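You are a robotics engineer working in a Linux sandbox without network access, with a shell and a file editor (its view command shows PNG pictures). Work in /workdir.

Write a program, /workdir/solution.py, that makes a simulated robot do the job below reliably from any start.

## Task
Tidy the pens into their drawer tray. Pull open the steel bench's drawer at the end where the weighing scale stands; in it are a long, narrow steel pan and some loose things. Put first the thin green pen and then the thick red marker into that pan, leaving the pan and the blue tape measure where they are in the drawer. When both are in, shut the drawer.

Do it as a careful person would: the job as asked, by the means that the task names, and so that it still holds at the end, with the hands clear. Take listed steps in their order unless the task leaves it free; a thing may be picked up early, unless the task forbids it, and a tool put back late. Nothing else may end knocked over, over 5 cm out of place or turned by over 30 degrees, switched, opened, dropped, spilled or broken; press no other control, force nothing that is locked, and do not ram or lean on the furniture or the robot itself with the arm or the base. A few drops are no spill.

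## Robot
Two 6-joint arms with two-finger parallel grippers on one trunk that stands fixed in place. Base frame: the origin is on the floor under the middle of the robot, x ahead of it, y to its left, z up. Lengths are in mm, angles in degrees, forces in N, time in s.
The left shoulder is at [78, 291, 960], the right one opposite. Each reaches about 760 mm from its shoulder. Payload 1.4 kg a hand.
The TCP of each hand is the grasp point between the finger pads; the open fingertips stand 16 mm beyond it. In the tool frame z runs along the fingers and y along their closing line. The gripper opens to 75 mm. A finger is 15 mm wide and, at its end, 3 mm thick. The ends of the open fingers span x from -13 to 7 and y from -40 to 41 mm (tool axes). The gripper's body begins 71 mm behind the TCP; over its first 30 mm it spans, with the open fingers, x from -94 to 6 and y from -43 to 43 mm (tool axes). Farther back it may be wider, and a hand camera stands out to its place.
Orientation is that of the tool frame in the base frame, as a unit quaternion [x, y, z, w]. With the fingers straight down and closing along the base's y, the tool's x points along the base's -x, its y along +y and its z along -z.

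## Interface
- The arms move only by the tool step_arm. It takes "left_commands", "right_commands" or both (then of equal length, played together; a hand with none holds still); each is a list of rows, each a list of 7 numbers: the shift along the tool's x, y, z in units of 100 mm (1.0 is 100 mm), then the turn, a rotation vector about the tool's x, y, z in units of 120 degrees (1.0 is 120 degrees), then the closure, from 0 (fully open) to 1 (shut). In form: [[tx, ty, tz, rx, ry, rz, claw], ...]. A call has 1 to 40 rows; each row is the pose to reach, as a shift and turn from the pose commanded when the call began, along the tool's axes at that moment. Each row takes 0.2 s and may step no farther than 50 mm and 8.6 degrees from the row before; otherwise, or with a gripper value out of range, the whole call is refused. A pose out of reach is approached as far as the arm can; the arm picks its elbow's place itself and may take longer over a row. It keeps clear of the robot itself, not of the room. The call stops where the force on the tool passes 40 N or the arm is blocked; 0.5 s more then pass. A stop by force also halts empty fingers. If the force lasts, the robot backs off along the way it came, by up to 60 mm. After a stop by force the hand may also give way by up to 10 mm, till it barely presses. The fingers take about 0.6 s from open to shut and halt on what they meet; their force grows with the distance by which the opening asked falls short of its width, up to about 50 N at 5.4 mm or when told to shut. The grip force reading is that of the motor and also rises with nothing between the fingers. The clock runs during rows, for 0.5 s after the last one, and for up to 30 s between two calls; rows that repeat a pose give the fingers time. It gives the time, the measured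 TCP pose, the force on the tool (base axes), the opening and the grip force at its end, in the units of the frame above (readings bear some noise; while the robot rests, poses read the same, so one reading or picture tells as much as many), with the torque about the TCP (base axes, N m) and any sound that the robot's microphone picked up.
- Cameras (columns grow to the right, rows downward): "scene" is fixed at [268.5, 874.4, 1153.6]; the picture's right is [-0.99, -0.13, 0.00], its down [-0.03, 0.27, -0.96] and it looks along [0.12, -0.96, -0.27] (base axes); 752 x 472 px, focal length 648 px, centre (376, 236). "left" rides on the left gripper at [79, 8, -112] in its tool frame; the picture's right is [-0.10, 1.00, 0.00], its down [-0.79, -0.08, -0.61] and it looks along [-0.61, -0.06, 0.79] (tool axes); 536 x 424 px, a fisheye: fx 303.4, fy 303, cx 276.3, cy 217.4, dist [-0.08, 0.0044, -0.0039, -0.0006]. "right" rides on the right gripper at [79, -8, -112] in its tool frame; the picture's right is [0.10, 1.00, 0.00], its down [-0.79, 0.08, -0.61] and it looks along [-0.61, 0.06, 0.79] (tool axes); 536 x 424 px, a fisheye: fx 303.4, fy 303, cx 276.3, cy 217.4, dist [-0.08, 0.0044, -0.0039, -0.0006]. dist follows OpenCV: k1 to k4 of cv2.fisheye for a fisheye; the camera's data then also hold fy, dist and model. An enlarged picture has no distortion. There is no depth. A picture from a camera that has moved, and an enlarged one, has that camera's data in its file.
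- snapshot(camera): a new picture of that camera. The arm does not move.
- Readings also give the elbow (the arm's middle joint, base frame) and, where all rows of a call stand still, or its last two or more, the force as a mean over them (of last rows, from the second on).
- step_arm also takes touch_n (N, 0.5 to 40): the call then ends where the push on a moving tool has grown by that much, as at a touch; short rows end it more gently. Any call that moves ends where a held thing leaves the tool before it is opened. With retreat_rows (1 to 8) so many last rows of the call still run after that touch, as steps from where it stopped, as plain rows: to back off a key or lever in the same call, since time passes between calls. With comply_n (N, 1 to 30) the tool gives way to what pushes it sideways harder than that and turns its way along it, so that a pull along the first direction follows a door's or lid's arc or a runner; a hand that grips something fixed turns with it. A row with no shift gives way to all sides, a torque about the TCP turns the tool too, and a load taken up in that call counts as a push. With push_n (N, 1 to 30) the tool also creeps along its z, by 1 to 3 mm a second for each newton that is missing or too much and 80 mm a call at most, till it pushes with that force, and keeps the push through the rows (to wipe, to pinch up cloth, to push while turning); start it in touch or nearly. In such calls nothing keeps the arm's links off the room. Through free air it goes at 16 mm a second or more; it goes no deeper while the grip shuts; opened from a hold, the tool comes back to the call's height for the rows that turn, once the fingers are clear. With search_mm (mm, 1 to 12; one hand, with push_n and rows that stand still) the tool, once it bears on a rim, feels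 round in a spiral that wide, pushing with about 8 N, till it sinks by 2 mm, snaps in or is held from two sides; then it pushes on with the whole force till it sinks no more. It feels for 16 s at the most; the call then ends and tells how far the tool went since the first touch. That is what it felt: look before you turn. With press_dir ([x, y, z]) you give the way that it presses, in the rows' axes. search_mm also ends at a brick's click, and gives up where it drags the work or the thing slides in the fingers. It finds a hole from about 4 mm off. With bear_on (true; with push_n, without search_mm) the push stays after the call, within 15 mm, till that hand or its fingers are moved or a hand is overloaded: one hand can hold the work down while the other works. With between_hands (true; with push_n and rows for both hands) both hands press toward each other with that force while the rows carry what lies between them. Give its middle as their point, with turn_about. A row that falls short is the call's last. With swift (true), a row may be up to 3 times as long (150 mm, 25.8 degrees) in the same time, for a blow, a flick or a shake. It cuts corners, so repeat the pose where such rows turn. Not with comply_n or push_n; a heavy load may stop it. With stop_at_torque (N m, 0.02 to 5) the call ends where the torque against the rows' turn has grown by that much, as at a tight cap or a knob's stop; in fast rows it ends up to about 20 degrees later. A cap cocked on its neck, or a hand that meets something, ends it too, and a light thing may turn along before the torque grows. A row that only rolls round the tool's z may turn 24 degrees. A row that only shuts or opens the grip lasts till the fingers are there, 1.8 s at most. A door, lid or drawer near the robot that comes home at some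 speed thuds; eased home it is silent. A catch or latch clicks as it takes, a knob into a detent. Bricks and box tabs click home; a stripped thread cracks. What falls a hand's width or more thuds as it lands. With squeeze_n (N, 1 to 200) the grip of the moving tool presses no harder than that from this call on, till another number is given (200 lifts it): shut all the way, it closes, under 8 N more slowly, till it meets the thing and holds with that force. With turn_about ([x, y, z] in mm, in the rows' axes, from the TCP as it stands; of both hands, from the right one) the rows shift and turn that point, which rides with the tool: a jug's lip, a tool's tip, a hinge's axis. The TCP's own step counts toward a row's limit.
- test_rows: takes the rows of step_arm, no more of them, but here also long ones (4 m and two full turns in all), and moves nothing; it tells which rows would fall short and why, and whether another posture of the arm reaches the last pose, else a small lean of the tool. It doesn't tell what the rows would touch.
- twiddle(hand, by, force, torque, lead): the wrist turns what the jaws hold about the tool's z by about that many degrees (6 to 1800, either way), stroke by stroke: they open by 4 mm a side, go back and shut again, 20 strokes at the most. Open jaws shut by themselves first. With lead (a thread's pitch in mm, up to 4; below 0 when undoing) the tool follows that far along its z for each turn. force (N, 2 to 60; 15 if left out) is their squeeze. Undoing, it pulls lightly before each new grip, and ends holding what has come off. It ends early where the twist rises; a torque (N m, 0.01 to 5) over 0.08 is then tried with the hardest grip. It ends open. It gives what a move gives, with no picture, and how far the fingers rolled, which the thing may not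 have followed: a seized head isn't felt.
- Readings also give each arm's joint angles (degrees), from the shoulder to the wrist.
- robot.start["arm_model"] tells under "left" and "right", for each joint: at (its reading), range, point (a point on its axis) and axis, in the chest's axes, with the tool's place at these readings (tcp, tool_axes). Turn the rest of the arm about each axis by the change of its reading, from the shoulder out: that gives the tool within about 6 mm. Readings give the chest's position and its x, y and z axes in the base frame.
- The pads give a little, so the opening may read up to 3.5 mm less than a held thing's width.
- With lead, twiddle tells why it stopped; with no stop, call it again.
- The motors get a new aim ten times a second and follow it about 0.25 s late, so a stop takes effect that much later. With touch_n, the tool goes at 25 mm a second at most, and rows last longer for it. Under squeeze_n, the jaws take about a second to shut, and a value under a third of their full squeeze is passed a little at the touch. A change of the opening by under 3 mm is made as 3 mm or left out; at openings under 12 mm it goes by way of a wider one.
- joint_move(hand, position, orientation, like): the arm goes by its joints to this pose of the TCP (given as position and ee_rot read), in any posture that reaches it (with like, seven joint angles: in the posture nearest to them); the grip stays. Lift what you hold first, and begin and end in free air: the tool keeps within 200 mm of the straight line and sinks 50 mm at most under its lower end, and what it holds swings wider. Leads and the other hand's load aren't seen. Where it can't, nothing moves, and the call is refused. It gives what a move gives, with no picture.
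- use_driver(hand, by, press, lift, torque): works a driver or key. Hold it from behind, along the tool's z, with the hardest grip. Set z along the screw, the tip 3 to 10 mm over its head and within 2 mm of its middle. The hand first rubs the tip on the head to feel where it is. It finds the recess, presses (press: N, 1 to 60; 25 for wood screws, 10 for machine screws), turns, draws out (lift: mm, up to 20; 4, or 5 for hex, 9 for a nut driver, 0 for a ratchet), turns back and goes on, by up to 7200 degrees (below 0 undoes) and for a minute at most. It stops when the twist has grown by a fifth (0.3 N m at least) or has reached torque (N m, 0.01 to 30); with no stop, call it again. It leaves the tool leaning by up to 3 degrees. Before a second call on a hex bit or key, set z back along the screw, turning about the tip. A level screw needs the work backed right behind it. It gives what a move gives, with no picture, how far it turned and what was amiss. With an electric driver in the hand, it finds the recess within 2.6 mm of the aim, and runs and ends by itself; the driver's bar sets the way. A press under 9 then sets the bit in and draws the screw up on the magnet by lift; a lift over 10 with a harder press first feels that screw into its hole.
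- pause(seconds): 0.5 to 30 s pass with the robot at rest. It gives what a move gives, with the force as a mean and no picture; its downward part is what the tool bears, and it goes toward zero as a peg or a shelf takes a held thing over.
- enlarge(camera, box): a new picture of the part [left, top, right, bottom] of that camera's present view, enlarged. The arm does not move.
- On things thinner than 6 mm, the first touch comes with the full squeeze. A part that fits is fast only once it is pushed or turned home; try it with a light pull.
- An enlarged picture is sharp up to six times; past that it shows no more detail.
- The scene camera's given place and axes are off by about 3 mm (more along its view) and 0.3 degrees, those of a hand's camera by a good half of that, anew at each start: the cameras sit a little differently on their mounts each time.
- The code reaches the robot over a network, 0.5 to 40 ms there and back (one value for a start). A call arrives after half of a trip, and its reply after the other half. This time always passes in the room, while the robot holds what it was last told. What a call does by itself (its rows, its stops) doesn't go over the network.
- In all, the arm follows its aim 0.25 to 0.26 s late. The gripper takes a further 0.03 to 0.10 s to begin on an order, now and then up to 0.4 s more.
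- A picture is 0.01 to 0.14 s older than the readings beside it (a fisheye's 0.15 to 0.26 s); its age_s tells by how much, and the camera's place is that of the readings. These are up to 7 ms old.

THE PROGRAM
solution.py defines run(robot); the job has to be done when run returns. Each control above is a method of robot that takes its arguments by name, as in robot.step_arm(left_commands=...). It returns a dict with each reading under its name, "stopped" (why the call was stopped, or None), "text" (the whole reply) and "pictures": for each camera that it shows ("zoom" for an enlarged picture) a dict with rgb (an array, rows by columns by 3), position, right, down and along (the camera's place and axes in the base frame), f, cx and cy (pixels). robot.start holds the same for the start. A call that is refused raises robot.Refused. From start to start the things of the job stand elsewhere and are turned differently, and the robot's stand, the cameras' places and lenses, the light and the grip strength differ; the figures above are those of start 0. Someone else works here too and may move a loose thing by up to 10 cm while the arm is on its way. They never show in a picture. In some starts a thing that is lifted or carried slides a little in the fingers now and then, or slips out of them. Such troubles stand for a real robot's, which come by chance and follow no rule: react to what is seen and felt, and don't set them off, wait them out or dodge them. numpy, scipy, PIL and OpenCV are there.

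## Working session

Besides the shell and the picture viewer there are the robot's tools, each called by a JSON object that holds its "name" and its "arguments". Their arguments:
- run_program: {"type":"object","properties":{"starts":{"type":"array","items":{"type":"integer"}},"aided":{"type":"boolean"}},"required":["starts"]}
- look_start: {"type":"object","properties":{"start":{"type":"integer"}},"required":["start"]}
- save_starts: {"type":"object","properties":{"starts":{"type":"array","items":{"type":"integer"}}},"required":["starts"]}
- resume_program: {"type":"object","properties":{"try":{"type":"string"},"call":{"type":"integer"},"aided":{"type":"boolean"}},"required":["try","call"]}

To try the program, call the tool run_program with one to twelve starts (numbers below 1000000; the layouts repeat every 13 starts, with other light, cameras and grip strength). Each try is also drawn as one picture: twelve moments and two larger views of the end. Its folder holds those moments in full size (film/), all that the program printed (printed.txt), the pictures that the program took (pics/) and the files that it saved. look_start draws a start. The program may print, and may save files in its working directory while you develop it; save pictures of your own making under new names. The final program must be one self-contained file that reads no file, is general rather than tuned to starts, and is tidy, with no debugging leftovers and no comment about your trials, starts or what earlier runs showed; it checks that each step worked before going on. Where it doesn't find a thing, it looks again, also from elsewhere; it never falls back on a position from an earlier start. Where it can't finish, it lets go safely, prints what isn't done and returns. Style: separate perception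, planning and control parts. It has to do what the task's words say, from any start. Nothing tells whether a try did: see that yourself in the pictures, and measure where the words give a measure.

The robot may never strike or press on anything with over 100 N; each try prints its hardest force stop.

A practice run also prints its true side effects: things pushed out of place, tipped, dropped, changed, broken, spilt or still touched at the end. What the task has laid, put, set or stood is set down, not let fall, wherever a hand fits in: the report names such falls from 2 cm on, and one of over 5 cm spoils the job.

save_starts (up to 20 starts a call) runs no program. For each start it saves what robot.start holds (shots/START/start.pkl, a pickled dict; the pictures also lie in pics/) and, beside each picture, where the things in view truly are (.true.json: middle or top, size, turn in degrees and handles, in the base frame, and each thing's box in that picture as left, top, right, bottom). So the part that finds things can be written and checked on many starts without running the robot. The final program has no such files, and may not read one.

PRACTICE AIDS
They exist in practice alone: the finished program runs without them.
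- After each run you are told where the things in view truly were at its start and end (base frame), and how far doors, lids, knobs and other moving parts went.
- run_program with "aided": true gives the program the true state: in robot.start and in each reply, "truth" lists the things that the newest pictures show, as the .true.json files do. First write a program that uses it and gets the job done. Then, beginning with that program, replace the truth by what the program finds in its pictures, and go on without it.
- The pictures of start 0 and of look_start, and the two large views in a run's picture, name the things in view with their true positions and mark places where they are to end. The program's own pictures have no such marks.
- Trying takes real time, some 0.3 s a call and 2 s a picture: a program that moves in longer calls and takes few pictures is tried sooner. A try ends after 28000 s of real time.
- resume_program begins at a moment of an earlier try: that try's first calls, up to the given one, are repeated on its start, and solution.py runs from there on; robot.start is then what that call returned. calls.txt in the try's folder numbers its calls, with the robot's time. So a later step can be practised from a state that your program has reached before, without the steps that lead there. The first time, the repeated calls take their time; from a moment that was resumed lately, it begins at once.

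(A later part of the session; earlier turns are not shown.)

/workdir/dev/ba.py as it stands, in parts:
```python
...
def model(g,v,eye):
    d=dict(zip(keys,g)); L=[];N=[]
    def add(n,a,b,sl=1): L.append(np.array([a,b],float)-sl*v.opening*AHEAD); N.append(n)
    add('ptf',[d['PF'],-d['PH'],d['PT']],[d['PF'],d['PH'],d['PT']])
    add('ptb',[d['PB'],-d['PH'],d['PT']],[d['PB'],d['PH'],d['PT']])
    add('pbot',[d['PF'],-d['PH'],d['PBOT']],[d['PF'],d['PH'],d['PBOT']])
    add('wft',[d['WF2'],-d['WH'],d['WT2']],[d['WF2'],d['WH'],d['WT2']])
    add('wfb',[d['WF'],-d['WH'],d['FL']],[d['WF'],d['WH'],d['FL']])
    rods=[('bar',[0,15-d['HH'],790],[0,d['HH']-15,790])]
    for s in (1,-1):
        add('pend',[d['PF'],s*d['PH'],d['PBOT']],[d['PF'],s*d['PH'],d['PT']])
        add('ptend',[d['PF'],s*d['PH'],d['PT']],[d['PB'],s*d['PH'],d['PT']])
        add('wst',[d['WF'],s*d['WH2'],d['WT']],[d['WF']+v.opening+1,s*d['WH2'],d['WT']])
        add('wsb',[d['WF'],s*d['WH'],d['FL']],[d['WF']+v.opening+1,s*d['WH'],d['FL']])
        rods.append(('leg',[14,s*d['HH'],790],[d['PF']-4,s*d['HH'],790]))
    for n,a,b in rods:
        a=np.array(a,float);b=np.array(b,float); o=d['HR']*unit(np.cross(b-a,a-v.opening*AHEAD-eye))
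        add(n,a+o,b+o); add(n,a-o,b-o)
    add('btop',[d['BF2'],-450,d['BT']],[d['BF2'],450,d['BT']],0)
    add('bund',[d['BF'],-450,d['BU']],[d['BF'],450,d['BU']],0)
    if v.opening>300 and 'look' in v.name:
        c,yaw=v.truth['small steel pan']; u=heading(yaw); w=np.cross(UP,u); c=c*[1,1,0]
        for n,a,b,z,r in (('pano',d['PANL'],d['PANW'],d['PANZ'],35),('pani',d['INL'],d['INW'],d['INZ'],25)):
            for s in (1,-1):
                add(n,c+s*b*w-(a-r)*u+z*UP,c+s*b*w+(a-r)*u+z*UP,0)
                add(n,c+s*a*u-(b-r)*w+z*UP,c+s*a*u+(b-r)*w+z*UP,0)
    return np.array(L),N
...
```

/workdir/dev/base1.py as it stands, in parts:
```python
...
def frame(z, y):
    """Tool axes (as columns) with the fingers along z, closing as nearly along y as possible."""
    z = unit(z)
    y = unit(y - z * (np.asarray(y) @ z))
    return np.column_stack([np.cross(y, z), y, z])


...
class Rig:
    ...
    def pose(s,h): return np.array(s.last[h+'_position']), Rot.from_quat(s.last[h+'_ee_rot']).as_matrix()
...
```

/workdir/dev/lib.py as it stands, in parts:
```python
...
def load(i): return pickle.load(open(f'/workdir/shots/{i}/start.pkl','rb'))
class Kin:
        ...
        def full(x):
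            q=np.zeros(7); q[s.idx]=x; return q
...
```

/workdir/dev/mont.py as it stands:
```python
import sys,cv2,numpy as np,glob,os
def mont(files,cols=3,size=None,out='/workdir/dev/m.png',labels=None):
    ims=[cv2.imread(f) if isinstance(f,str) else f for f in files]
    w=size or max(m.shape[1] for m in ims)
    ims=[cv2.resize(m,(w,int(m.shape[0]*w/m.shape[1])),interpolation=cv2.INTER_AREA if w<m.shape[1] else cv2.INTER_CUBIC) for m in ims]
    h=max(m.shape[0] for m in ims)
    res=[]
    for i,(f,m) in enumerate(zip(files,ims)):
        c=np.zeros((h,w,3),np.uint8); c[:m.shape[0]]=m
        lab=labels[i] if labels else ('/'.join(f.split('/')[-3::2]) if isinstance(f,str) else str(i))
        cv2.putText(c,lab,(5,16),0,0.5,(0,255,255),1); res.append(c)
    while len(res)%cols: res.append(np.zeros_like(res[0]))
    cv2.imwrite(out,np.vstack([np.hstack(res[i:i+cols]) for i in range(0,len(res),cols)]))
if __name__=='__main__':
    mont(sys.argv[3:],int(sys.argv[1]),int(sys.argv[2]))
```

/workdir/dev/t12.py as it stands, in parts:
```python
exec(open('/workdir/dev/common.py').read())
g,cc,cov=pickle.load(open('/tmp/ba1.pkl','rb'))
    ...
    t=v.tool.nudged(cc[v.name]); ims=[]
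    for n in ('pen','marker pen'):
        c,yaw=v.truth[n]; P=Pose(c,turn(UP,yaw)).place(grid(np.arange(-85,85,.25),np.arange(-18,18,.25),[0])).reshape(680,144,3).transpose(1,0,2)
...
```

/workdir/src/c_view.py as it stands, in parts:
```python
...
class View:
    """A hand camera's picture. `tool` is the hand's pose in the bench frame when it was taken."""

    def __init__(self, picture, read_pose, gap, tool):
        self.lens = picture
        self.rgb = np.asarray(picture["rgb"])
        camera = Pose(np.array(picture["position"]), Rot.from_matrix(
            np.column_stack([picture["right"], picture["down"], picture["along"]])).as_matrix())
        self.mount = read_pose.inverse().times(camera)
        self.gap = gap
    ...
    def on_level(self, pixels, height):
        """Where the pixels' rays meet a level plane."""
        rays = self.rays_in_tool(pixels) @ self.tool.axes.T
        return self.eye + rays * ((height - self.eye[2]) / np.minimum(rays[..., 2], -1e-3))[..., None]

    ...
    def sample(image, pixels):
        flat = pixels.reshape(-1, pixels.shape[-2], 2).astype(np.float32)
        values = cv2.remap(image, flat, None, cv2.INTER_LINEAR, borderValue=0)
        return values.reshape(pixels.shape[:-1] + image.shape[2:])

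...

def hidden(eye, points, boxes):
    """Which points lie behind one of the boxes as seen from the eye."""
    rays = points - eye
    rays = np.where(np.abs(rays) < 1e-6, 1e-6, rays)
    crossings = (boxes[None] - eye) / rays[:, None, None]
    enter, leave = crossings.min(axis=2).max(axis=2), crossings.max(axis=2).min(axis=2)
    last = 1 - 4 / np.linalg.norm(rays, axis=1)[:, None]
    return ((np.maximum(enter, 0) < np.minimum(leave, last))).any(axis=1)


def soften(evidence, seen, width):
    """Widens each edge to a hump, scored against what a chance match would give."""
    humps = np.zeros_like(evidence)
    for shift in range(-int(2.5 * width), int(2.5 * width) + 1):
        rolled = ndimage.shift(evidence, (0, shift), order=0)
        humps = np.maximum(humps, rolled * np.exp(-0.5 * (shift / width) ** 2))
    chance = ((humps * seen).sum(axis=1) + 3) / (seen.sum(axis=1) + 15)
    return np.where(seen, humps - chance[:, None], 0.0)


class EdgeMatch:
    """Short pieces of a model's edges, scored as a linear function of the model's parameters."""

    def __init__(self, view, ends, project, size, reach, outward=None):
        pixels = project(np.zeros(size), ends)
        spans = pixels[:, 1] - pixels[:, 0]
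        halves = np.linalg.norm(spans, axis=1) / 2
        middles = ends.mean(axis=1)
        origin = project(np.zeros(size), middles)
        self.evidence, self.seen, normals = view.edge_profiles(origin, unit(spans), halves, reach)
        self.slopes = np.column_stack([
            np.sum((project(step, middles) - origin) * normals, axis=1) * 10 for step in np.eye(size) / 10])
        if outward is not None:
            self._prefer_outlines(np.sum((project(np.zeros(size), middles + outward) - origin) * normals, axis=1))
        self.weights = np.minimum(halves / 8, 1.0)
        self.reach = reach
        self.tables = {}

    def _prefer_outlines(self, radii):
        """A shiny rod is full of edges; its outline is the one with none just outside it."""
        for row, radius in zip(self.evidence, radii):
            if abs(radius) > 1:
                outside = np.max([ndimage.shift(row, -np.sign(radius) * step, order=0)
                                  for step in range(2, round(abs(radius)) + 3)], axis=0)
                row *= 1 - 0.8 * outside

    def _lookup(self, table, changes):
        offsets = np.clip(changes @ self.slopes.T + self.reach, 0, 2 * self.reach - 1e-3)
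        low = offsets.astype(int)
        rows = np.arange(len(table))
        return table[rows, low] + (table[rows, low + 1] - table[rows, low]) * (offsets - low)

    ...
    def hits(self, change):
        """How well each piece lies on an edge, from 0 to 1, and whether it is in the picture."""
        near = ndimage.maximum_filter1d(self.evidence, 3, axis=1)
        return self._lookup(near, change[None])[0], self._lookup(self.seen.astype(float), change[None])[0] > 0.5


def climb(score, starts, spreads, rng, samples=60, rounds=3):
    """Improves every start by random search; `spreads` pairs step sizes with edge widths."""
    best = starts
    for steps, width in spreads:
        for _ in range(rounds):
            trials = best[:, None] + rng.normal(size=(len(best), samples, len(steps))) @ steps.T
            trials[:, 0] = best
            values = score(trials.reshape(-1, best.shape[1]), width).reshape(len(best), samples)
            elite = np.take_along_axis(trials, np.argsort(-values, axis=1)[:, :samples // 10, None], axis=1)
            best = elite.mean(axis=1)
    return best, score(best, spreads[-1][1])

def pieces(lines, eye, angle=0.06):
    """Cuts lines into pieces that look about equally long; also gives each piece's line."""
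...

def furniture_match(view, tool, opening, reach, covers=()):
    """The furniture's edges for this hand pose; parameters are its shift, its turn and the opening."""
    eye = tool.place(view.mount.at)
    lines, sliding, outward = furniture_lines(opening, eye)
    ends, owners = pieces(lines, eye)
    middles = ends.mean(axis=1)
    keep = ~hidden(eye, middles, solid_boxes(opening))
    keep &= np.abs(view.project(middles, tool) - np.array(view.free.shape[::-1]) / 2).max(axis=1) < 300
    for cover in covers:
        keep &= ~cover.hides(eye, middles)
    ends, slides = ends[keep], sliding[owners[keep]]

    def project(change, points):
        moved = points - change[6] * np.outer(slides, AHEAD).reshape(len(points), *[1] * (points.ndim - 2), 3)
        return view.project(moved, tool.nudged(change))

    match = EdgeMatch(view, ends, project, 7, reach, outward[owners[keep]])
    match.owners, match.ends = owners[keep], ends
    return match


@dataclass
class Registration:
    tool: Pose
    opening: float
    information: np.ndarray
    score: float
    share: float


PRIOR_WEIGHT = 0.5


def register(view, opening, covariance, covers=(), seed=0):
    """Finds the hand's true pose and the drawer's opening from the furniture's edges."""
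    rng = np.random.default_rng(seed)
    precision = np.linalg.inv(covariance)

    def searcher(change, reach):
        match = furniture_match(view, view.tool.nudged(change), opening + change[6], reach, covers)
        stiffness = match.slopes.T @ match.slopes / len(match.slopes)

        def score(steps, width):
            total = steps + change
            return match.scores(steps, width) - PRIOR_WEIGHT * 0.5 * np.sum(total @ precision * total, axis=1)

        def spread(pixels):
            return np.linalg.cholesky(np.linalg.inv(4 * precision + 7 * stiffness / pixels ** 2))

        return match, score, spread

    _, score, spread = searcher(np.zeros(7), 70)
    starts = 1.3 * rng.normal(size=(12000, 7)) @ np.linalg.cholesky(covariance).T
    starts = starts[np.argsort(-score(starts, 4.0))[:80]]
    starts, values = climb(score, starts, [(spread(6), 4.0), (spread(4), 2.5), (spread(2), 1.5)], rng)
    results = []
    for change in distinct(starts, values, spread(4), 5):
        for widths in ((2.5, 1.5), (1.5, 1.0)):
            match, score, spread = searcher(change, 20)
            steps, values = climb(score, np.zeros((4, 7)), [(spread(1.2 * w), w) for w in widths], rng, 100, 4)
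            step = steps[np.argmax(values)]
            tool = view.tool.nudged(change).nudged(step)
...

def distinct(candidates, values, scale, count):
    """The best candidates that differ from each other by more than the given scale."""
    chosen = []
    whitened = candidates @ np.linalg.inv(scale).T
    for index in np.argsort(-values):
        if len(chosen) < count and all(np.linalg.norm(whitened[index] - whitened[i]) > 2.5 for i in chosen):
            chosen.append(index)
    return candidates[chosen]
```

View /workdir/dev/m.png

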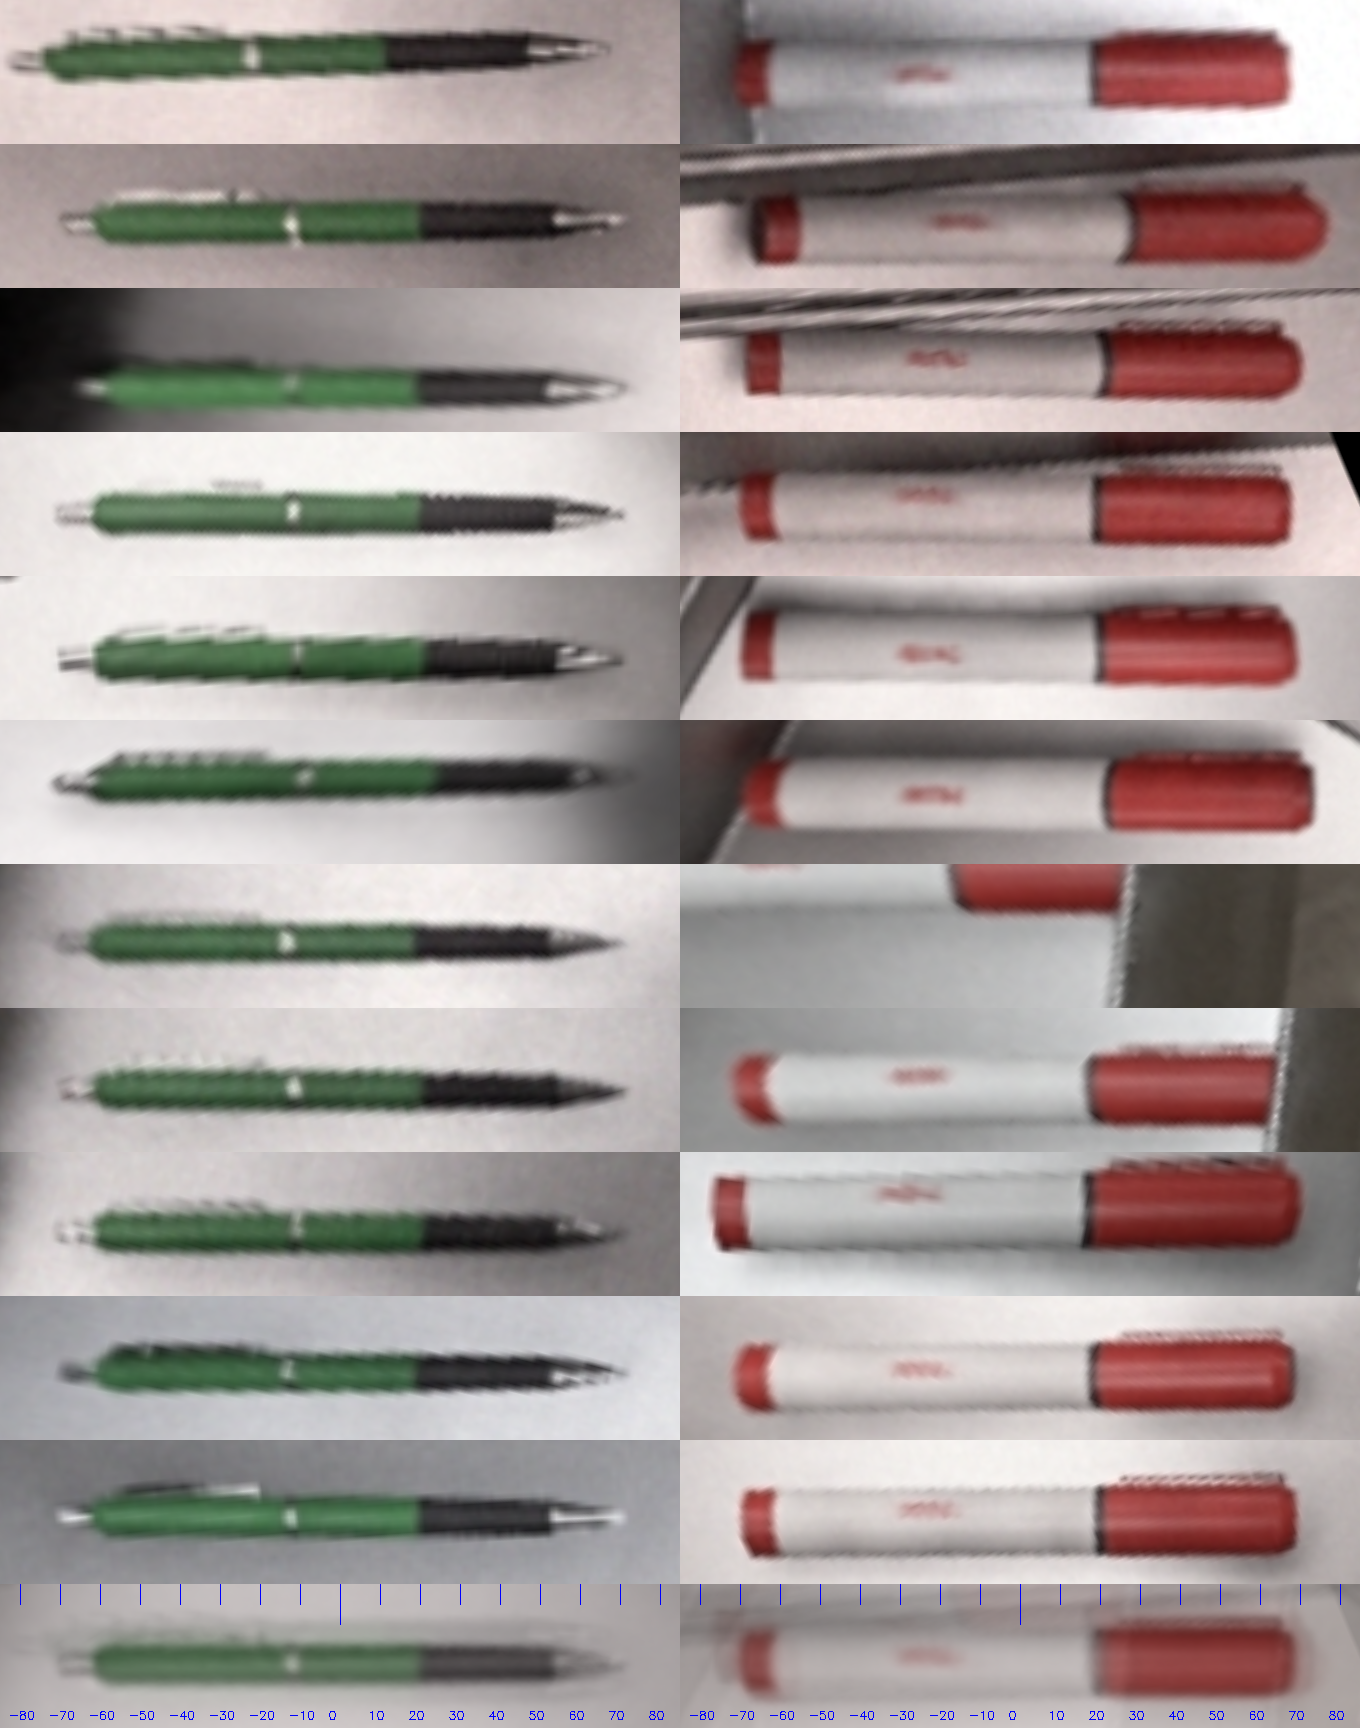

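```bash
cd /workdir && cp -r src src_old && cat > src/a_head.py <<'EOF'
"""Open the bench drawer, lay the green pen and then the red marker in its pan, shut the drawer.

Lengths are in mm and angles in degrees. The work is done in the drawer's frame: its origin is on
the room's floor under the middle of the handle, x points into the bench, y to the left and z up.
The hands' readings are some degrees off, so every picture is first matched to the drawer's edges,
which tells where the hand truly is.
"""
from dataclasses import dataclass, field, replace

import cv2
import numpy as np
from scipy import ndimage
from scipy.spatial.transform import Rotation as Rot

AHEAD, LEFT, UP = np.eye(3)
SIDES = {"left": 1, "right": -1}


# ======================================================================================
# Geometry
# ======================================================================================

def unit(v):
    v = np.asarray(v, float)
    return v / np.maximum(np.linalg.norm(v, axis=-1, keepdims=True), 1e-9)


def turn(axis, degrees):
    """Rotation matrices about one axis, for one angle or an array of angles."""
    return Rot.from_rotvec(np.multiply.outer(np.radians(degrees), unit(axis))).as_matrix()


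def spin(vector):
    """Rotation matrix of a rotation vector in degrees."""
    return Rot.from_rotvec(vector, degrees=True).as_matrix()


def rotation_vector(matrix):
    return Rot.from_matrix(matrix).as_rotvec(degrees=True)


def transposed(matrices):
    return np.swapaxes(matrices, -1, -2)


def rotated(matrices, vectors):
    return np.einsum("...ij,...j->...i", matrices, vectors)


def heading(degrees):
    """Level unit vectors at these angles from the x axis."""
    angle = np.radians(degrees)
    return np.stack([np.cos(angle), np.sin(angle), np.zeros_like(angle)], axis=-1)


def wrap(degrees):
    return (degrees + 180.0) % 360.0 - 180.0


def grid(*values):
    """All combinations of the given values, one to a row."""
    return np.stack(np.meshgrid(*values, indexing="ij"), axis=-1).reshape(-1, len(values)).astype(float)


def ramp(value, low, high):
    return np.clip((value - low) / (high - low), 0.0, 1.0)


def corner_distance(first, second):
    """Signed distance from the corner where both of two signed distances are negative."""
    return np.hypot(np.maximum(first, 0), np.maximum(second, 0)) + np.minimum(np.maximum(first, second), 0)


def outline_distance(points, half_sizes, radius=0.0):
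    """Signed level distance from a rectangle with rounded corners about the origin."""
    return corner_distance(np.abs(points[..., 0]) - half_sizes[0] + radius,
                           np.abs(points[..., 1]) - half_sizes[1] + radius) - radius


@dataclass
class Pose:
    """A place and the axes there, as the columns of a matrix; or arrays of both."""
    at: np.ndarray
    axes: np.ndarray

    def __getitem__(self, index):
        return Pose(self.at[index], self.axes[index])

    def place(self, points):
        at = self.at if self.at.ndim == 1 else self.at[:, None]
        return at + np.asarray(points, float) @ transposed(self.axes)

    def local(self, points):
        return (np.asarray(points, float) - self.at) @ self.axes

    def times(self, other):
        return Pose(self.at + rotated(self.axes, other.at), self.axes @ other.axes)

    def inverse(self):
        return Pose(-rotated(transposed(self.axes), self.at), transposed(self.axes))

    def shifted(self, shift):
        return Pose(self.at + shift, self.axes)

    def nudged(self, change):
        """This pose after a shift (three numbers) and a turn about its own place (three more)."""
        return Pose(self.at + change[..., :3], spin(change[..., 3:6]) @ self.axes)

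    def change_to(self, other):
        return np.concatenate([other.at - self.at, rotation_vector(other.axes @ transposed(self.axes))], axis=-1)


def level_pose(x, y, z, yaw):
    return Pose(np.stack(np.broadcast_arrays(x, y, z), axis=-1).astype(float), turn(UP, yaw))


EOF
cat > src/b_model.py <<'EOF'
# ======================================================================================
# Shapes of the furniture, the things and the hand
# ======================================================================================

HANDLE_HEIGHT, HANDLE_HALF, HANDLE_RADIUS = 790.0, 90.0, 6.0
PANEL_FRONT, PANEL_BACK, PANEL_HALF, PANEL_BOTTOM, PANEL_TOP = 43.0, 58.0, 270.0, 718.5, 858.5
WALL_FRONT, WALL_HALF, WALL_TOP, WALL_BACK, FLOOR, FILLET = 61.0, 244.0, 833.5, 540.0, 735.0, 2.0
BENCH_FRONT, BENCH_UNDERSIDE, BENCH_TOP = 25.5, 863.5, 897.0

PAN_OUTSIDE, PAN_MOUTH, PAN_BOTTOM = (133.0, 81.0), (117.7, 66.0), (106.0, 56.0)
PAN_RIM, PAN_FLOOR, PAN_CORNER = 798.0, 736.5, 20.0
TAPE_RADIUS, TAPE_HEIGHT = 42.0, 70.0

FINGERTIP, FULL_GAP = 16.0, 75.0
FINGERS_DOWN = np.diag([-1.0, 1.0, -1.0])
FINGER_OUTLINE = np.array([  # x, z and thickness round a finger plate, in tool axes
    [7, 16, 3], [-8, 16, 3], [-28, -3, 6], [-48, -21, 13], [-62, -31, 17], [-78, -38, 21],
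    [-94, -42, 24], [-94, -63, 24], [-44, -63, 24], [6, -63, 24], [6, -50, 24], [6, -27, 15],
    [7, -5, 6]], float)


@dataclass(frozen=True)
class Kind:
    """A pen as a rod along its own x; stretches of it are given from its middle."""
    name: str
    half_length: float
    radius: float
    channel: int          # of its colour in an RGB picture
    vivid: tuple          # log colour ratios between which a pixel comes to count as coloured
    coloured: tuple       # (from, to, weight) of each coloured stretch
    plain: tuple          # (from, to) of each stretch without that colour
    black: tuple          # (from, to) of each black stretch
    grip_range: tuple     # where no clip is in the fingers' way


PEN = Kind("green pen", 71.0, 4.8, 1, (0.08, 0.24), ((-61, -15, 1), (-9, 20, 1)),
           ((-76, -61), (20, 45)), ((22, 52),), (-14, 30))
MARKER = Kind("red marker", 68.0, 8.7, 0, (0.2, 0.55), ((-68.5, -61.5, 4), (21, 68, 1)),
              ((-80, -68.5), (-61.5, -40), (-5, 21), (68, 82)), (), (-32, 14))


def solid_boxes(opening):
    """The drawer's sheets and the bench top, each as its lower and its upper corner."""
    return np.array([
        [[PANEL_FRONT, -PANEL_HALF, PANEL_BOTTOM], [PANEL_BACK, PANEL_HALF, PANEL_TOP]],
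        [[PANEL_BACK, -WALL_HALF, FLOOR - 2], [WALL_FRONT, WALL_HALF, WALL_TOP]],
        [[PANEL_BACK, WALL_HALF, FLOOR - 2], [WALL_BACK, WALL_HALF + 1, WALL_TOP]],
        [[PANEL_BACK, -WALL_HALF - 1, FLOOR - 2], [WALL_BACK, -WALL_HALF, WALL_TOP]],
        [[PANEL_BACK, -WALL_HALF, FLOOR - 2], [WALL_BACK, WALL_HALF, FLOOR]],
        [[opening + BENCH_FRONT, -1500, BENCH_UNDERSIDE], [opening + 700, 600, BENCH_TOP]]])


def furniture_lines(opening, eye):
    """Straight edges as the eye sees them: the ends of each, whether it belongs to the bench and not
    to the drawer, and for the outlines of the handle the way out of the rod."""
    lines = [([opening + BENCH_FRONT, -450, z], [opening + BENCH_FRONT, 350, z])
             for z in (BENCH_TOP, BENCH_UNDERSIDE)]
    lines += [([x, -half, z], [x, half, z]) for x, half, z in (
        (PANEL_FRONT, PANEL_HALF, PANEL_TOP), (PANEL_BACK, PANEL_HALF, PANEL_TOP),
        (PANEL_FRONT, PANEL_HALF, PANEL_BOTTOM), (WALL_FRONT, WALL_HALF - 5, WALL_TOP),
        (WALL_FRONT + FILLET, WALL_HALF - 5, FLOOR))]
    rods = [([0, 15 - HANDLE_HALF, HANDLE_HEIGHT], [0, HANDLE_HALF - 15, HANDLE_HEIGHT])]
    for side in (1, -1):
        end, wall, leg = side * PANEL_HALF, side * WALL_HALF, side * HANDLE_HALF
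        foot = wall + side * (FILLET if side * eye[1] > WALL_HALF else -FILLET)
        lines += [([PANEL_FRONT, end, PANEL_BOTTOM], [PANEL_FRONT, end, PANEL_TOP]),
                  ([PANEL_FRONT, end, PANEL_TOP], [PANEL_BACK, end, PANEL_TOP]),
                  ([WALL_FRONT + 5, wall, WALL_TOP], [WALL_FRONT + opening, wall, WALL_TOP]),
                  ([WALL_FRONT + 5, foot, FLOOR], [WALL_FRONT + opening, foot, FLOOR])]
        rods.append(([12, leg, HANDLE_HEIGHT], [PANEL_FRONT - 4, leg, HANDLE_HEIGHT]))
    outward = [np.zeros(3)] * len(lines)
    for start, end in np.array(rods):
        aside = HANDLE_RADIUS * unit(np.cross(end - start, start - eye))
        lines += [(start + aside, end + aside), (start - aside, end - aside)]
        outward += [aside, -aside]
    return np.array(lines, float), np.arange(len(lines)) < 2, np.array(outward)


def pan_lines():
    """The straight parts of the outer and inner edge of the pan's rim, in the pan's frame."""
    long, short = np.array(PAN_MOUTH) - PAN_CORNER
    lines = []
    for (length, width), side in ((size, side) for size in (PAN_OUTSIDE, PAN_MOUTH) for side in (1, -1)):
        lines += [([-long, side * width, PAN_RIM], [long, side * width, PAN_RIM]),
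                  ([side * length, -short, PAN_RIM], [side * length, short, PAN_RIM])]
    return np.array(lines)


def finger_points(gap, side):
    x, z, thickness = FINGER_OUTLINE.T
    inner = np.column_stack([x, np.full_like(x, side * gap / 2), z])
    return np.vstack([inner, inner + np.outer(side * thickness, LEFT)])


def hand_balls():
    """Balls that stake out the shut hand: centres in tool axes, radii, and the way each goes on opening."""
    def outline(corners, step):
        return np.vstack([np.linspace(a, b, int(np.linalg.norm(b - a) / step) + 1, endpoint=False)
                          for a, b in zip(corners, np.roll(corners, -1, axis=0))])

    parts = [(outline(finger_points(0, side)[len(FINGER_OUTLINE):], 9), 0, side) for side in (1, -1)]
    rail = np.array([[6, 43, 0], [6, -43, 0], [-94, -43, 0], [-94, 43, 0]], float)
    parts += [(outline(rail + z * UP, 15), 0, 0) for z in (-66, -80)]
    parts += [(np.linspace([-44, 0, -100], [-44, 0, -200], 6), 36, 0),
              (np.linspace([0, 0, -125], [60, 0, -125], 4), 14, 0),
              (grid([85], [-8, 8], [-120]), 19, 0)]
    return (np.vstack([centres for centres, _, _ in parts]),
            np.concatenate([np.full(len(centres), float(radius)) for centres, radius, _ in parts]),
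            np.vstack([np.tile(side * LEFT / 2, (len(centres), 1)) for centres, _, side in parts]))


@dataclass
class Contents:
    """What is known to be in the drawer. A pen's pose has its x along it, the pan's along its length."""
    pan: Pose = None
    tape: np.ndarray = None
    pens: dict = field(default_factory=dict)

    def in_pan(self, kind):
        if self.pan is None or kind not in self.pens:
            return False
        ends = self.pan.local(self.pens[kind].place(np.outer([-1, 1], kind.half_length * AHEAD)))
        return bool(np.all(outline_distance(ends, PAN_MOUTH, PAN_CORNER) < 0))


EOF
python3 - <<'EOF'
s=open('/workdir/src/c_view.py').read()
a=s.index('def hidden'); b=s.index('def soften')
s=s[:a]+'''def hidden(eye, points, boxes):
    """Which points lie behind one of the boxes as seen from the eye."""
    rays = points - eye
    rays = np.where(np.abs(rays) < 1e-6, 1e-6, rays)
    last = 1 - 4 / np.linalg.norm(rays, axis=-1)
    behind = np.zeros(last.shape, bool)
    for low, high in boxes:
        first, second = (low - eye) / rays, (high - eye) / rays
        enter, leave = np.minimum(first, second).max(axis=-1), np.maximum(first, second).min(axis=-1)
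        behind |= np.maximum(enter, 0) < np.minimum(leave, last)
    return behind


def hidden_by_pan(eye, points, pan):
    if pan is None:
        return np.zeros(points.shape[:-1], bool)
    eye, points = pan.local(eye), pan.local(points)
    below = points[..., 2] < PAN_RIM
    at_rim = points + (eye - points) * ((PAN_RIM - points[..., 2]) / (eye[2] - points[..., 2] + 1e-6))[..., None]
    inside = outline_distance(points, PAN_MOUTH, PAN_CORNER) < 0
    body = np.array([[[*-np.array(PAN_BOTTOM), FLOOR], [*PAN_BOTTOM, PAN_RIM]]])
    return below & np.where(inside, outline_distance(at_rim, PAN_MOUTH, PAN_CORNER) > 0,
                            (outline_distance(at_rim, PAN_OUTSIDE, PAN_CORNER) < 3) | hidden(eye, points, body))


'''+s[b:]
a=s.index('def furniture_match'); b=s.index('@dataclass\nclass Registration')
s=s[:a]+'''def furniture_match(view, tool, opening, reach, pan):
    """The furniture's edges for this hand pose; parameters are its shift, its turn and the opening."""
    eye = tool.place(view.mount.at)
    lines, of_bench, outward = furniture_lines(opening, eye)
    ends, owners = pieces(lines, eye)
    middles = ends.mean(axis=1)
    keep = ~hidden(eye, middles, solid_boxes(opening)) & ~hidden_by_pan(eye, middles, pan)
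    keep &= np.abs(view.project(middles, tool) - np.array(view.free.shape[::-1]) / 2).max(axis=1) < 300
    ends, owners = ends[keep], owners[keep]

    def project(change, points):
        return view.project(points + change[6] * np.outer(of_bench[owners], AHEAD), tool.nudged(change))

    return EdgeMatch(view, ends, owners, project, 7, reach, outward[owners])


'''+s[b:]
s=s.replace("def __init__(self, view, ends, project, size, reach, outward=None):\n        pixels = project(np.zeros(size), ends)\n        spans = pixels[:, 1] - pixels[:, 0]\n",
 "def __init__(self, view, ends, owners, project, size, reach, outward=0.0):\n        spans = project(np.zeros(size), ends[:, 1]) - project(np.zeros(size), ends[:, 0])\n")
s=s.replace("""        if outward is not None:
            self._prefer_outlines(np.sum((project(np.zeros(size), middles + outward) - origin) * normals, axis=1))
""","""        self.radii = np.sum((project(np.zeros(size), middles + outward) - origin) * normals, axis=1)
        self._prefer_outlines()
        self.ends, self.owners = ends, owners
""").replace("def _prefer_outlines(self, radii)","def _prefer_outlines(self)").replace("zip(self.evidence, radii)","zip(self.evidence, self.radii)")
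s=s.replace('''        return self._lookup(near, change[None])[0], self._lookup(self.seen.astype(float), change[None])[0] > 0.5
''','''        return self._lookup(near, change[None])[0], self._lookup(self.seen.astype(float), change[None])[0] > 0.5

    def share(self, change, chosen=True):
        """The share of the chosen pieces in the picture that lie on an edge."""
        hits, seen = self.hits(change)
        weights = self.weights * seen * chosen
        return weights @ hits / max(weights.sum(), 4.0)

    def information(self, change):
        """What the pieces that lie on an edge tell about the parameters; those of a line err together."""
        weights = self.weights * self.hits(change)[0]
        per_line = np.bincount(self.owners, weights)[self.owners]
        return (self.slopes.T * weights / (1 + per_line)) @ self.slopes
''')
a=s.index('@dataclass\nclass Registration'); b=s.index('def distinct')
s=s[:a]+'''@dataclass
class Registration:
    tool: Pose
    opening: float
    information: np.ndarray
    score: float
    share: float
    handle_share: float


def register(view, tool, opening, covariance, pan=None, samples=12000, finalists=5):
    """Finds the hand's true pose and the drawer's opening, near the given ones, from the furniture's edges."""
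    rng = np.random.default_rng(0)
    precision = np.linalg.inv(covariance)

    def searcher(change, reach):
        match = furniture_match(view, tool.nudged(change), opening + change[6], reach, pan)
        stiffness = match.slopes.T @ match.slopes / len(match.slopes)

        def score(steps, width):
            total = steps + change
            return match.scores(steps, width) - 0.4 * np.sum(total @ precision * total, axis=1)

        def spread(pixels):
            return np.linalg.cholesky(np.linalg.inv(4 * precision + 7 * stiffness / pixels ** 2))

        return match, score, spread

    _, score, spread = searcher(np.zeros(7), 70)
    starts = 1.2 * rng.normal(size=(samples, 7)) @ np.linalg.cholesky(covariance).T
    starts = starts[np.argsort(-score(starts, 4.0))[:samples // 120]]
    starts, values = climb(score, starts, [(spread(6), 4.0), (spread(4), 2.5), (spread(2), 1.5)], rng)
    results = []
    for change in distinct(starts, values, spread(4), finalists):
        for widths in ((2.5, 1.5), (1.5, 1.0)):
            match, score, spread = searcher(change, 20)
            steps, values = climb(score, np.zeros((4, 7)), [(spread(1.2 * w), w) for w in widths], rng, 100, 4)
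            step = steps[np.argmax(values)]
            change = np.r_[tool.change_to(tool.nudged(change).nudged(step)), change[6] + step[6]]
        results.append(Registration(tool.nudged(change), opening + change[6], match.information(step),
                                    values.max(), match.share(step), match.share(step, match.radii != 0)))
    return max(results, key=lambda result: result.score)


'''+s[b:]
s=s.replace("pose in the bench frame when","pose in the drawer's frame when")
open('/workdir/src/c_view.py','w').write(s)
EOF
cat > src/d_filter.py <<'EOF'
class Locator:
    """A Kalman filter over the bench's place and yaw, the drawer's opening and each hand's error.

    A hand's error (a shift and a turn, in base axes) has a lasting part and one that changes as it moves.
    """

    LASTING = np.array([4.5, 4.5, 4.5, 2.3, 2.3, 2.5])
    PASSING = np.array([3.0, 3.0, 3.0, 0.9, 1.0, 1.3])
    FIRST = {"left": 4, "right": 16}

    def __init__(self):
        self.state = np.zeros(28)
        self.covariance = np.diag(np.r_[25, 25, 1.0, 3, np.tile(np.r_[self.LASTING, self.PASSING], 2)] ** 2)

    @property
    def opening(self):
        return self.state[3]

    def _parts(self, side, state):
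        x, y, yaw, opening = state[:4]
        first = self.FIRST[side]
        return (level_pose(x, y, 0, yaw).shifted(-opening * heading(yaw)),
                state[first:first + 6] + state[first + 6:first + 12])

    def tool(self, side, reading, state=None):
        """The hand's true pose in the drawer's frame when it reads so."""
        drawer, error = self._parts(side, self.state if state is None else state)
        return drawer.inverse().times(reading.nudged(error))

    def reading(self, side, tool):
        """What the hand reads when it is truly at this pose in the drawer's frame."""
        drawer, error = self._parts(side, self.state)
        return drawer.times(tool).nudged(-error)

    def _jacobian(self, side, reading):
        tool = self.tool(side, reading)
        return np.column_stack([np.r_[tool.change_to(self.tool(side, reading, self.state + step)), step[3]] * 100
                                for step in np.eye(len(self.state)) / 100])

    def spread(self, side, reading):
        """Covariance of the hand's pose and the opening."""
        jacobian = self._jacobian(side, reading)
        return jacobian @ self.covariance @ jacobian.T

    def observe(self, side, reading, found):
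        jacobian, before = self._jacobian(side, reading), self.spread(side, reading)
        after = np.linalg.inv(np.linalg.inv(before) + found.information)
        gain = self.covariance @ jacobian.T @ np.linalg.inv(before)
        self.state += gain @ np.r_[self.tool(side, reading).change_to(found.tool), found.opening - self.opening]
        self.covariance -= gain @ (before - after) @ gain.T

    def hand_moved(self, side, change):
        keep = np.exp(-np.linalg.norm(change[:3]) / 200 - np.linalg.norm(change[3:]) / 50)
        part = slice(self.FIRST[side] + 6, self.FIRST[side] + 12)
        self.state[part] *= keep
        self.covariance[part] *= keep
        self.covariance[:, part] *= keep
        self.covariance[part, part] += (1 - keep ** 2) * np.diag(self.PASSING ** 2)

    def drawer_moved(self, outwards, doubt):
        self.state[3] += outwards
        self.covariance[3, 3] += doubt ** 2


# ======================================================================================
# Perception: finding the handle and the things in the drawer
# ======================================================================================

def find_handle(view, reading, locator, side):
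    """Tries the drawer's front at all places that the arm could serve; gives x and y of the best, or None."""
    covariance = locator.spread(side, reading)

    def attempt(place, **effort):
        tool = locator.tool(side, reading, np.r_[place, locator.state[2:]])
        found = register(view, tool, 0.0, covariance, **effort)
        return found, place + (tool.at - found.tool.at)[:2]

    rough = [attempt(place, samples=2400, finalists=1) for place in grid(np.arange(560, 750, 45), np.arange(-240, 170, 45))]
    rough.sort(key=lambda result: -result[0].score)
    found, place = max((attempt(place) for _, place in rough[:4]), key=lambda result: result[0].score)
    return place if found.score > 12 and found.handle_share > 0.3 else None


def pan_match(view, place, opening, reach):
    """The rim's edges for a pan at x, y and yaw; the parameters are changes of these."""
    pan = level_pose(place[0], place[1], 0, place[2])
    ends, owners = pieces(pan_lines(), pan.local(view.eye))
    keep = ~hidden(view.eye, pan.place(ends.mean(axis=1)), solid_boxes(opening))

    def project(change, points):
        x, y, yaw = place + change
        return view.project(level_pose(x, y, 0, yaw).place(points))

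    return EdgeMatch(view, ends[keep], owners[keep], project, 3, reach) if keep.sum() > 3 else None


def pan_candidates(view, opening, count=6):
    """Likely places (x, y, yaw) of the pan, from a plan of the picture at the height of its rim."""
    step, middle = 2.0, np.array([WALL_FRONT + 200, 0, 0])
    ticks = np.arange(-330, 331, step)
    plan = grid(ticks, ticks, [PAN_RIM]).reshape(len(ticks), len(ticks), 3)
    points = plan + middle
    pixels = view.project(points)
    tone = view.sample(view.tone.mean(axis=2), pixels)
    valid = view.sample(view.free, pixels) * ~hidden(view.eye, points, solid_boxes(opening))
    valid = cv2.erode(valid * (points[..., 0] > WALL_FRONT), np.ones((3, 3)))
    long, short = np.round((np.array(PAN_MOUTH) - PAN_CORNER) * 2 / step).astype(int)
    found = []
    for yaw in np.arange(0, 180, 3.0):
        turned = plan @ turn(UP, yaw).T
        cells = ((turned[..., 1::-1] - ticks[0]) / step).astype(np.float32)
        image, seen = (cv2.remap(layer, cells, None, cv2.INTER_LINEAR) for layer in (tone, valid))
        total = 0
        for axis, length in ((0, short), (1, long)):
            slope = np.abs(ndimage.uniform_filter1d(np.gradient(image, axis=axis), 7, axis=1 - axis))
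            peaks = np.maximum(slope - ndimage.uniform_filter1d(slope, 7, axis=axis), 0) * seen
            lines = length * ndimage.uniform_filter1d(peaks / (peaks + 0.5), length, axis=1 - axis)
            lines = ndimage.maximum_filter1d(lines, 3, axis=axis)
            total += sum(np.sqrt(np.maximum(np.roll(lines, outer, axis) * np.roll(lines, inner, axis), 0))
                         + 0.25 * (np.roll(lines, outer, axis) + np.roll(lines, inner, axis))
                         for outer, inner in np.round(np.outer([1, -1], [PAN_OUTSIDE[axis], PAN_MOUTH[axis]])
                                                      / step).astype(int))
        centres = turned + middle
        extent = np.abs(turn(UP, yaw)[:2, :2]) @ PAN_MOUTH
        total *= (centres[..., 0] > WALL_FRONT + extent[0] - 8) & (centres[..., 0] < WALL_BACK - extent[0])
        total *= np.abs(centres[..., 1]) < WALL_HALF - extent[1] + 8
        best = np.unravel_index(np.argmax(total), total.shape)
        found.append([*centres[best][:2], yaw, total[best]])
    found = np.array(found)
    return distinct(found[:, :3], found[:, 3], np.diag([3.0, 3.0, 3.0]), count)


def fit_pan(view, place, opening):
    """Fits the rim near a place; gives the place, its score, and how well the worse direction is borne out."""
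    rng = np.random.default_rng(0)
    for reach, widths in ((30, (4.0, 2.5, 1.5)), (14, (1.5, 1.0))):
        match = pan_match(view, place, opening, reach)
        if match is None:
            return place, 0.0, 0.0
        starts = rng.normal(size=(8, 3)) * [1, 1, 0.4] * widths[0]
        steps, values = climb(match.scores, starts, [(np.diag([1, 1, 0.5]) * 0.6 * w, w) for w in widths], rng)
        step = steps[np.argmax(values)]
        place = place + step
    return place, values.max(), min(match.share(step, match.owners % 2 == way) for way in (0, 1))


def find_pan(view, opening, known):
    """The pan's pose if the view shows it well; a known pose is tried first."""
    def best(places):
        return max((fit_pan(view, place, opening) for place in places), key=lambda fit: fit[1])

    if known is not None:
        start = np.r_[known.at[:2], rotation_vector(known.axes)[2]]
        place, score, share = best([start])
        if score > 12 and share > 0.5:
            return level_pose(place[0], place[1], 0, place[2])
    place, score, share = best(pan_candidates(view, opening))
    return level_pose(place[0], place[1], 0, place[2]) if score > 15 and share > 0.5 else None


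class Colours:
    """A view's colours, judged against the grey of the steel, and the pixels that show the drawer's floor."""

    def __init__(self, view, opening, pan):
        self.view = view
        height, width = view.free.shape
        pixels = grid(np.arange(0.5, height, 2), np.arange(0.5, width, 2))[:, ::-1].reshape(height // 2, -1, 2)
        points = view.on_level(pixels, FLOOR + 7)
        floor = (points[..., 0] > WALL_FRONT - 8) & (points[..., 0] < WALL_BACK) & (np.abs(points[..., 1]) < WALL_HALF + 8)
        floor &= ~hidden(view.eye, points + 7 * unit(view.eye - points), solid_boxes(opening))
        self.drawer = view.free * cv2.resize(floor.astype(np.float32), (width, height))
        floor &= ~hidden_by_pan(view.eye, points, pan)
        self.floor = view.free * cv2.resize(floor.astype(np.float32), (width, height))
        logs = np.log(cv2.GaussianBlur(view.rgb.astype(np.float32), (0, 0), 0.7) + 14)
        steel = logs[self.drawer > 0.5] if self.drawer.sum() > 500 else logs.reshape(-1, 3)
        self.logs = logs - np.median(steel - steel.mean(axis=1, keepdims=True), axis=0)
        light = logs.mean(axis=2)
        around = np.log(cv2.medianBlur(view.rgb.mean(axis=2).astype(np.uint8), 61).astype(np.float32) + 14)
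        self.black = ramp(around - light, 0.15, 0.5)

    def vivid(self, channel, thresholds):
        others = np.delete(self.logs, channel, axis=2).max(axis=2)
        return ramp(self.logs[..., channel] - others, *thresholds)


def blobs(image, smallest):
    """Middle pixels of the bright patches in an image, the largest first."""
    _, _, stats, middles = cv2.connectedComponentsWithStats((image > 0.5).astype(np.uint8))
    areas = stats[1:, cv2.CC_STAT_AREA]
    return middles[1:][[index for index in np.argsort(-areas) if areas[index] >= smallest]]


def find_tape(colours):
    """The place of the tape measure, known by its blue face, or None."""
    patches = blobs(colours.vivid(2, (0.15, 0.4)) * colours.floor, 60)
    return colours.view.on_level(patches[0], FLOOR + TAPE_HEIGHT / 2) if len(patches) else None


class PenPattern:
    """Scores poses of a pen by where the picture has, and has not, its colour."""

    def __init__(self, kind, colours, mask):
        self.view = colours.view
        vivid = colours.vivid(kind.channel, kind.vivid)
        self.layers = np.dstack([vivid * mask, colours.black * mask, mask]).astype(np.float32)
        inside = np.array([-0.6, 0, 0.6]) * kind.radius
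        beside = np.array([-1, 1]) * (kind.radius + 2.5)
        groups = [(low, high, inside, (2 * weight, 0, -0.8 * weight)) for low, high, weight in kind.coloured]
        groups += [(low, high, beside, (-weight, 0, 0)) for low, high, weight in kind.coloured]
        groups += [(low, high, inside, (-1.2, 0, 0)) for low, high in kind.plain]
        groups += [(low, high, inside, (0, 0.6, -0.1)) for low, high in kind.black]
        cells, gains = [], []
        for low, high, across, gain in groups:
            cuts = np.linspace(low, high, round((high - low) / 2.5) + 1)
            cells.append(grid((cuts[1:] + cuts[:-1]) / 2, across))
            gains.append(np.tile(gain, (len(cells[-1]), 1)))
        self.cells, self.gains = np.vstack(cells), np.vstack(gains)
        self.gains = self.gains / np.maximum(self.gains.sum(axis=1), 0).sum()

    def _values(self, poses):
        axes = poses.axes[:, :, 0]
        across = unit(np.cross(axes, poses.at - self.view.eye))
        points = poses.at[:, None] + self.cells @ np.stack([axes, across], axis=1)
        return self.view.sample(self.layers, self.view.project(points))

    def scores(self, poses):
        """1 for a perfect match of the whole pen."""
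        return np.sum(self._values(poses) * self.gains, axis=(1, 2))

    def seen(self, pose):
        """The share of the pen's coloured parts that this view would show, and the least for any part of it."""
        weights = np.maximum(self.gains[:, 0], 0)
        return weights @ self._values(pose[None])[0, :, 2] / weights.sum()


def find_pen(kind, colours, known):
    """The pose of a pen that lies flat and its score; the score is 0 where nothing looks like it."""
    pattern = PenPattern(kind, colours, colours.floor)
    height = FLOOR + kind.radius + 0.5
    starts = [] if known is None else [np.r_[known.at[:2], rotation_vector(known.axes)[2]][None]]
    spots = np.concatenate([np.arange(low + 3, high, 10) for low, high, _ in kind.coloured])
    yaws, along = grid(np.arange(0, 360, 6), spots).T
    for pixel in blobs(pattern.layers[..., 0], 12)[:5]:
        centres = colours.view.on_level(pixel, height) - along[:, None] * heading(yaws)
        starts.append(np.column_stack([centres[:, :2], yaws]))
    if not starts:
        return None, 0.0

    def score(places, _=None):
        return pattern.scores(level_pose(places[:, 0], places[:, 1], height, places[:, 2]))

    starts = np.vstack(starts)
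    starts = distinct(starts, score(starts), np.diag([4.0, 4.0, 8.0]), 6)
    places, values = climb(score, starts, [(np.eye(3) * size, None) for size in (3.0, 1.2, 0.5)],
                           np.random.default_rng(0))
    x, y, yaw = places[np.argmax(values)]
    return level_pose(x, y, height, yaw), values.max()


EOF
cat > dev/common.py <<'EOF'
import sys,glob,pickle,time,os
os.environ['OMP_NUM_THREADS']='1'; os.environ['OPENBLAS_NUM_THREADS']='1'
sys.path.insert(0,'/workdir/dev')
from mont import mont
for f in sorted(glob.glob('/workdir/src/*.py')): exec(compile(open(f).read(),f,'exec'))
cv2.setNumThreads(1)
np.set_printoptions(precision=1, suppress=True, linewidth=220)
def shots(run,pat=''):
    L=pickle.load(open(f'/workdir/runs/{run}/log.pkl','rb')); last=None; T={}
    for n,o in L:
        for t in o.get('truth') or []:
            T[t['name']]=dict(t)
            if t['name']=='tool drawer': now=t['now']
        for t in o.get('truth') or []: T[t['name']]['at_now']=now
    d=T['tool drawer']; H=np.array([d['handles'][0][0]+d['now'],d['handles'][0][1],0])
    for n,o in L:
        if 'left_position' in o: last=o
        if n.startswith('snapshot') and pat in n:
            h=list(o['pictures'])[0]
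            if h=='scene': continue
            rp=Pose(np.array(last[h+'_position']),Rot.from_quat(last[h+'_ee_rot']).as_matrix())
            op=[t for t in o['truth'] if t['name']=='tool drawer'][0]['now']
            v=View(o['pictures'][h],rp,last[h+'_finger_gap'],rp.shifted(-H+op*AHEAD))
            v.name=run+':'+n[9:]; v.side=h; v.read=rp; v.H=H; v.q=np.array(last[h+'_joint angles'])[[0,1,3,4,5,6]]; v.start=L[0][1]
            v.opening=op
            v.truth={k:(np.array(t['centre'])-H+t['at_now']*AHEAD,t['yaw']) for k,t in T.items() if 'yaw' in t}
            yield v
def draw(im,v,P,col,scale,tool=None):
    uv=(v.project(P,tool)+.5)*scale-.5
    cv2.polylines(im,[(uv*16).astype(np.int32)],False,col,1,cv2.LINE_AA,4)
def overlay(v,tool,opening,scale=1,gamma=.7,pan=None,pens={}):
    im=cv2.resize((255*(v.rgb[:,:,::-1]/255.)**gamma).astype(np.uint8),None,fx=scale,fy=scale,interpolation=cv2.INTER_CUBIC)
    m=furniture_match(v,tool,opening,8,pan); hits,seen=m.hits(np.zeros(7))
    for e,h,s in zip(m.ends,hits,seen):
        if s: draw(im,v,np.linspace(e[0],e[1],5)[1:-1],(0,255,0) if h>.3 else (0,0,255),scale,tool)
    if pan is not None:
        for a,b in pan_lines(): draw(im,v,pan.place(np.linspace(a,b,9)),(255,160,0),scale,tool)
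    for k,p in pens.items():
        L,r=k.half_length,k.radius+3
        draw(im,v,p.place([[-L,-r,0],[0,-r,0],[L,-r,0],[L+8,0,0],[L,r,0],[0,r,0],[-L,r,0],[-L,-r,0]]),(255,0,255),scale,tool)
    return im
def yaw_of(p): return np.degrees(np.arctan2(p.axes[1,0],p.axes[0,0]))
RUNS=[os.path.basename(r) for r in sorted(glob.glob('/workdir/runs/00[57]*')) if not r.endswith(('start6','start13'))]
EOF
cat > dev/t13.py <<'EOF'
exec(open('/workdir/dev/common.py').read())
from multiprocessing import Pool
def job(run):
    out=[]; loc=Locator(); last={}; C=Contents(); ims=[]; lab=[]
    for v in shots(run):
        t0=time.time(); line='%-24s'%v.name
        if v.side in last: loc.hand_moved(v.side,last[v.side].change_to(v.read))
        last[v.side]=v.read
        if v.name.endswith('view0'):
            p=find_handle(v,v.read,loc,'right'); line+=' handle %s'%(None if p is None else p-v.H[:2]); loc.state[:2]=v.H[:2] if p is None else p
        if abs(v.opening-loc.opening)>30: loc.drawer_moved(v.opening-loc.opening,6)
        r=register(v,loc.tool(v.side,v.read),loc.opening,loc.spread(v.side,v.read),C.pan)
        if 'look' in v.name and C.pan is None:
            v.tool=r.tool; C.pan=find_pan(v,r.opening,None)
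            r=register(v,loc.tool(v.side,v.read),loc.opening,loc.spread(v.side,v.read),C.pan)
        loc.observe(v.side,v.read,r); nominal=v.tool; v.tool=loc.tool(v.side,v.read)
        line+=' sc %.0f %.2f %.2f op %.1f yaw %.1f'%(r.score,r.share,r.handle_share,loc.opening-v.opening,loc.state[2])
        pens={}
        if 'look' in v.name:
            pan=find_pan(v,loc.opening,C.pan); c,yaw=v.truth['small steel pan']
            if pan is not None: C.pan=pan; line+=' pan %s'%np.r_[(pan.at-c)[:2],(yaw_of(pan)-yaw+90)%180-90]
            else: line+=' pan None'
            col=Colours(v,loc.opening,C.pan)
            for k,n in ((PEN,'pen'),(MARKER,'marker pen')):
                p,s=find_pen(k,col,None); c,yaw=v.truth[n]
                line+=' %s %.2f %s'%(n[:3],s,None if p is None else np.r_[(p.at-c)[:2],wrap(yaw_of(p)-yaw)].round())
                if s>.2: pens[k]=p
            t=find_tape(col); line+=' tape %s'%(None if t is None else (t-v.truth['tape measure'][0])[:2].round())
        else: line+=' err %s'%v.read.shifted(-v.H+v.opening*AHEAD).change_to(v.tool)
        out.append(line+' t%.1f'%(time.time()-t0)); ims.append(overlay(v,v.tool,loc.opening,pan=C.pan,pens=pens)); lab.append(v.name)
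    mont(ims,4,labels=lab,out=f'/tmp/{run}.png')
    return out
with Pool(2) as p:
    for o in p.imap(job,sys.argv[1:] or RUNS): print('\n'.join(o),flush=True)
EOF
time python3 dev/t13.py 005_start2 007_start11 007_start17 007_start20
```

```text
005_start2:view0         handle [-13.5  62. ] sc 22 0.74 0.45 op 0.7 yaw 0.0 err [ 13.3 -68.  -12.1  -2.4   5.2  -0.3] t3.8
005_start2:view1         sc 26 0.75 0.50 op 4.8 yaw 0.0 err [  1.5 -67.9 -13.8  -2.5   4.5  -0.4] t0.3
005_start2:view2         sc 35 0.75 0.21 op 7.6 yaw -0.0 err [  3.2 -69.4 -16.6  -1.9   4.7  -0.3] t0.4
005_start2:view3         sc 28 0.78 0.44 op 8.1 yaw 0.1 err [  3.9 -72.  -19.6  -1.7   6.3  -0. ] t0.4
005_start2:view4         sc 20 0.68 0.26 op 5.4 yaw 0.1 err [  3.3 -71.2 -10.4  -2.5   3.6  -0.4] t0.4
005_start2:view5         sc 18 0.66 0.07 op 12.1 yaw 0.3 err [ 12.2 -69.3  -7.7  -2.7   3.3   1.3] t0.3
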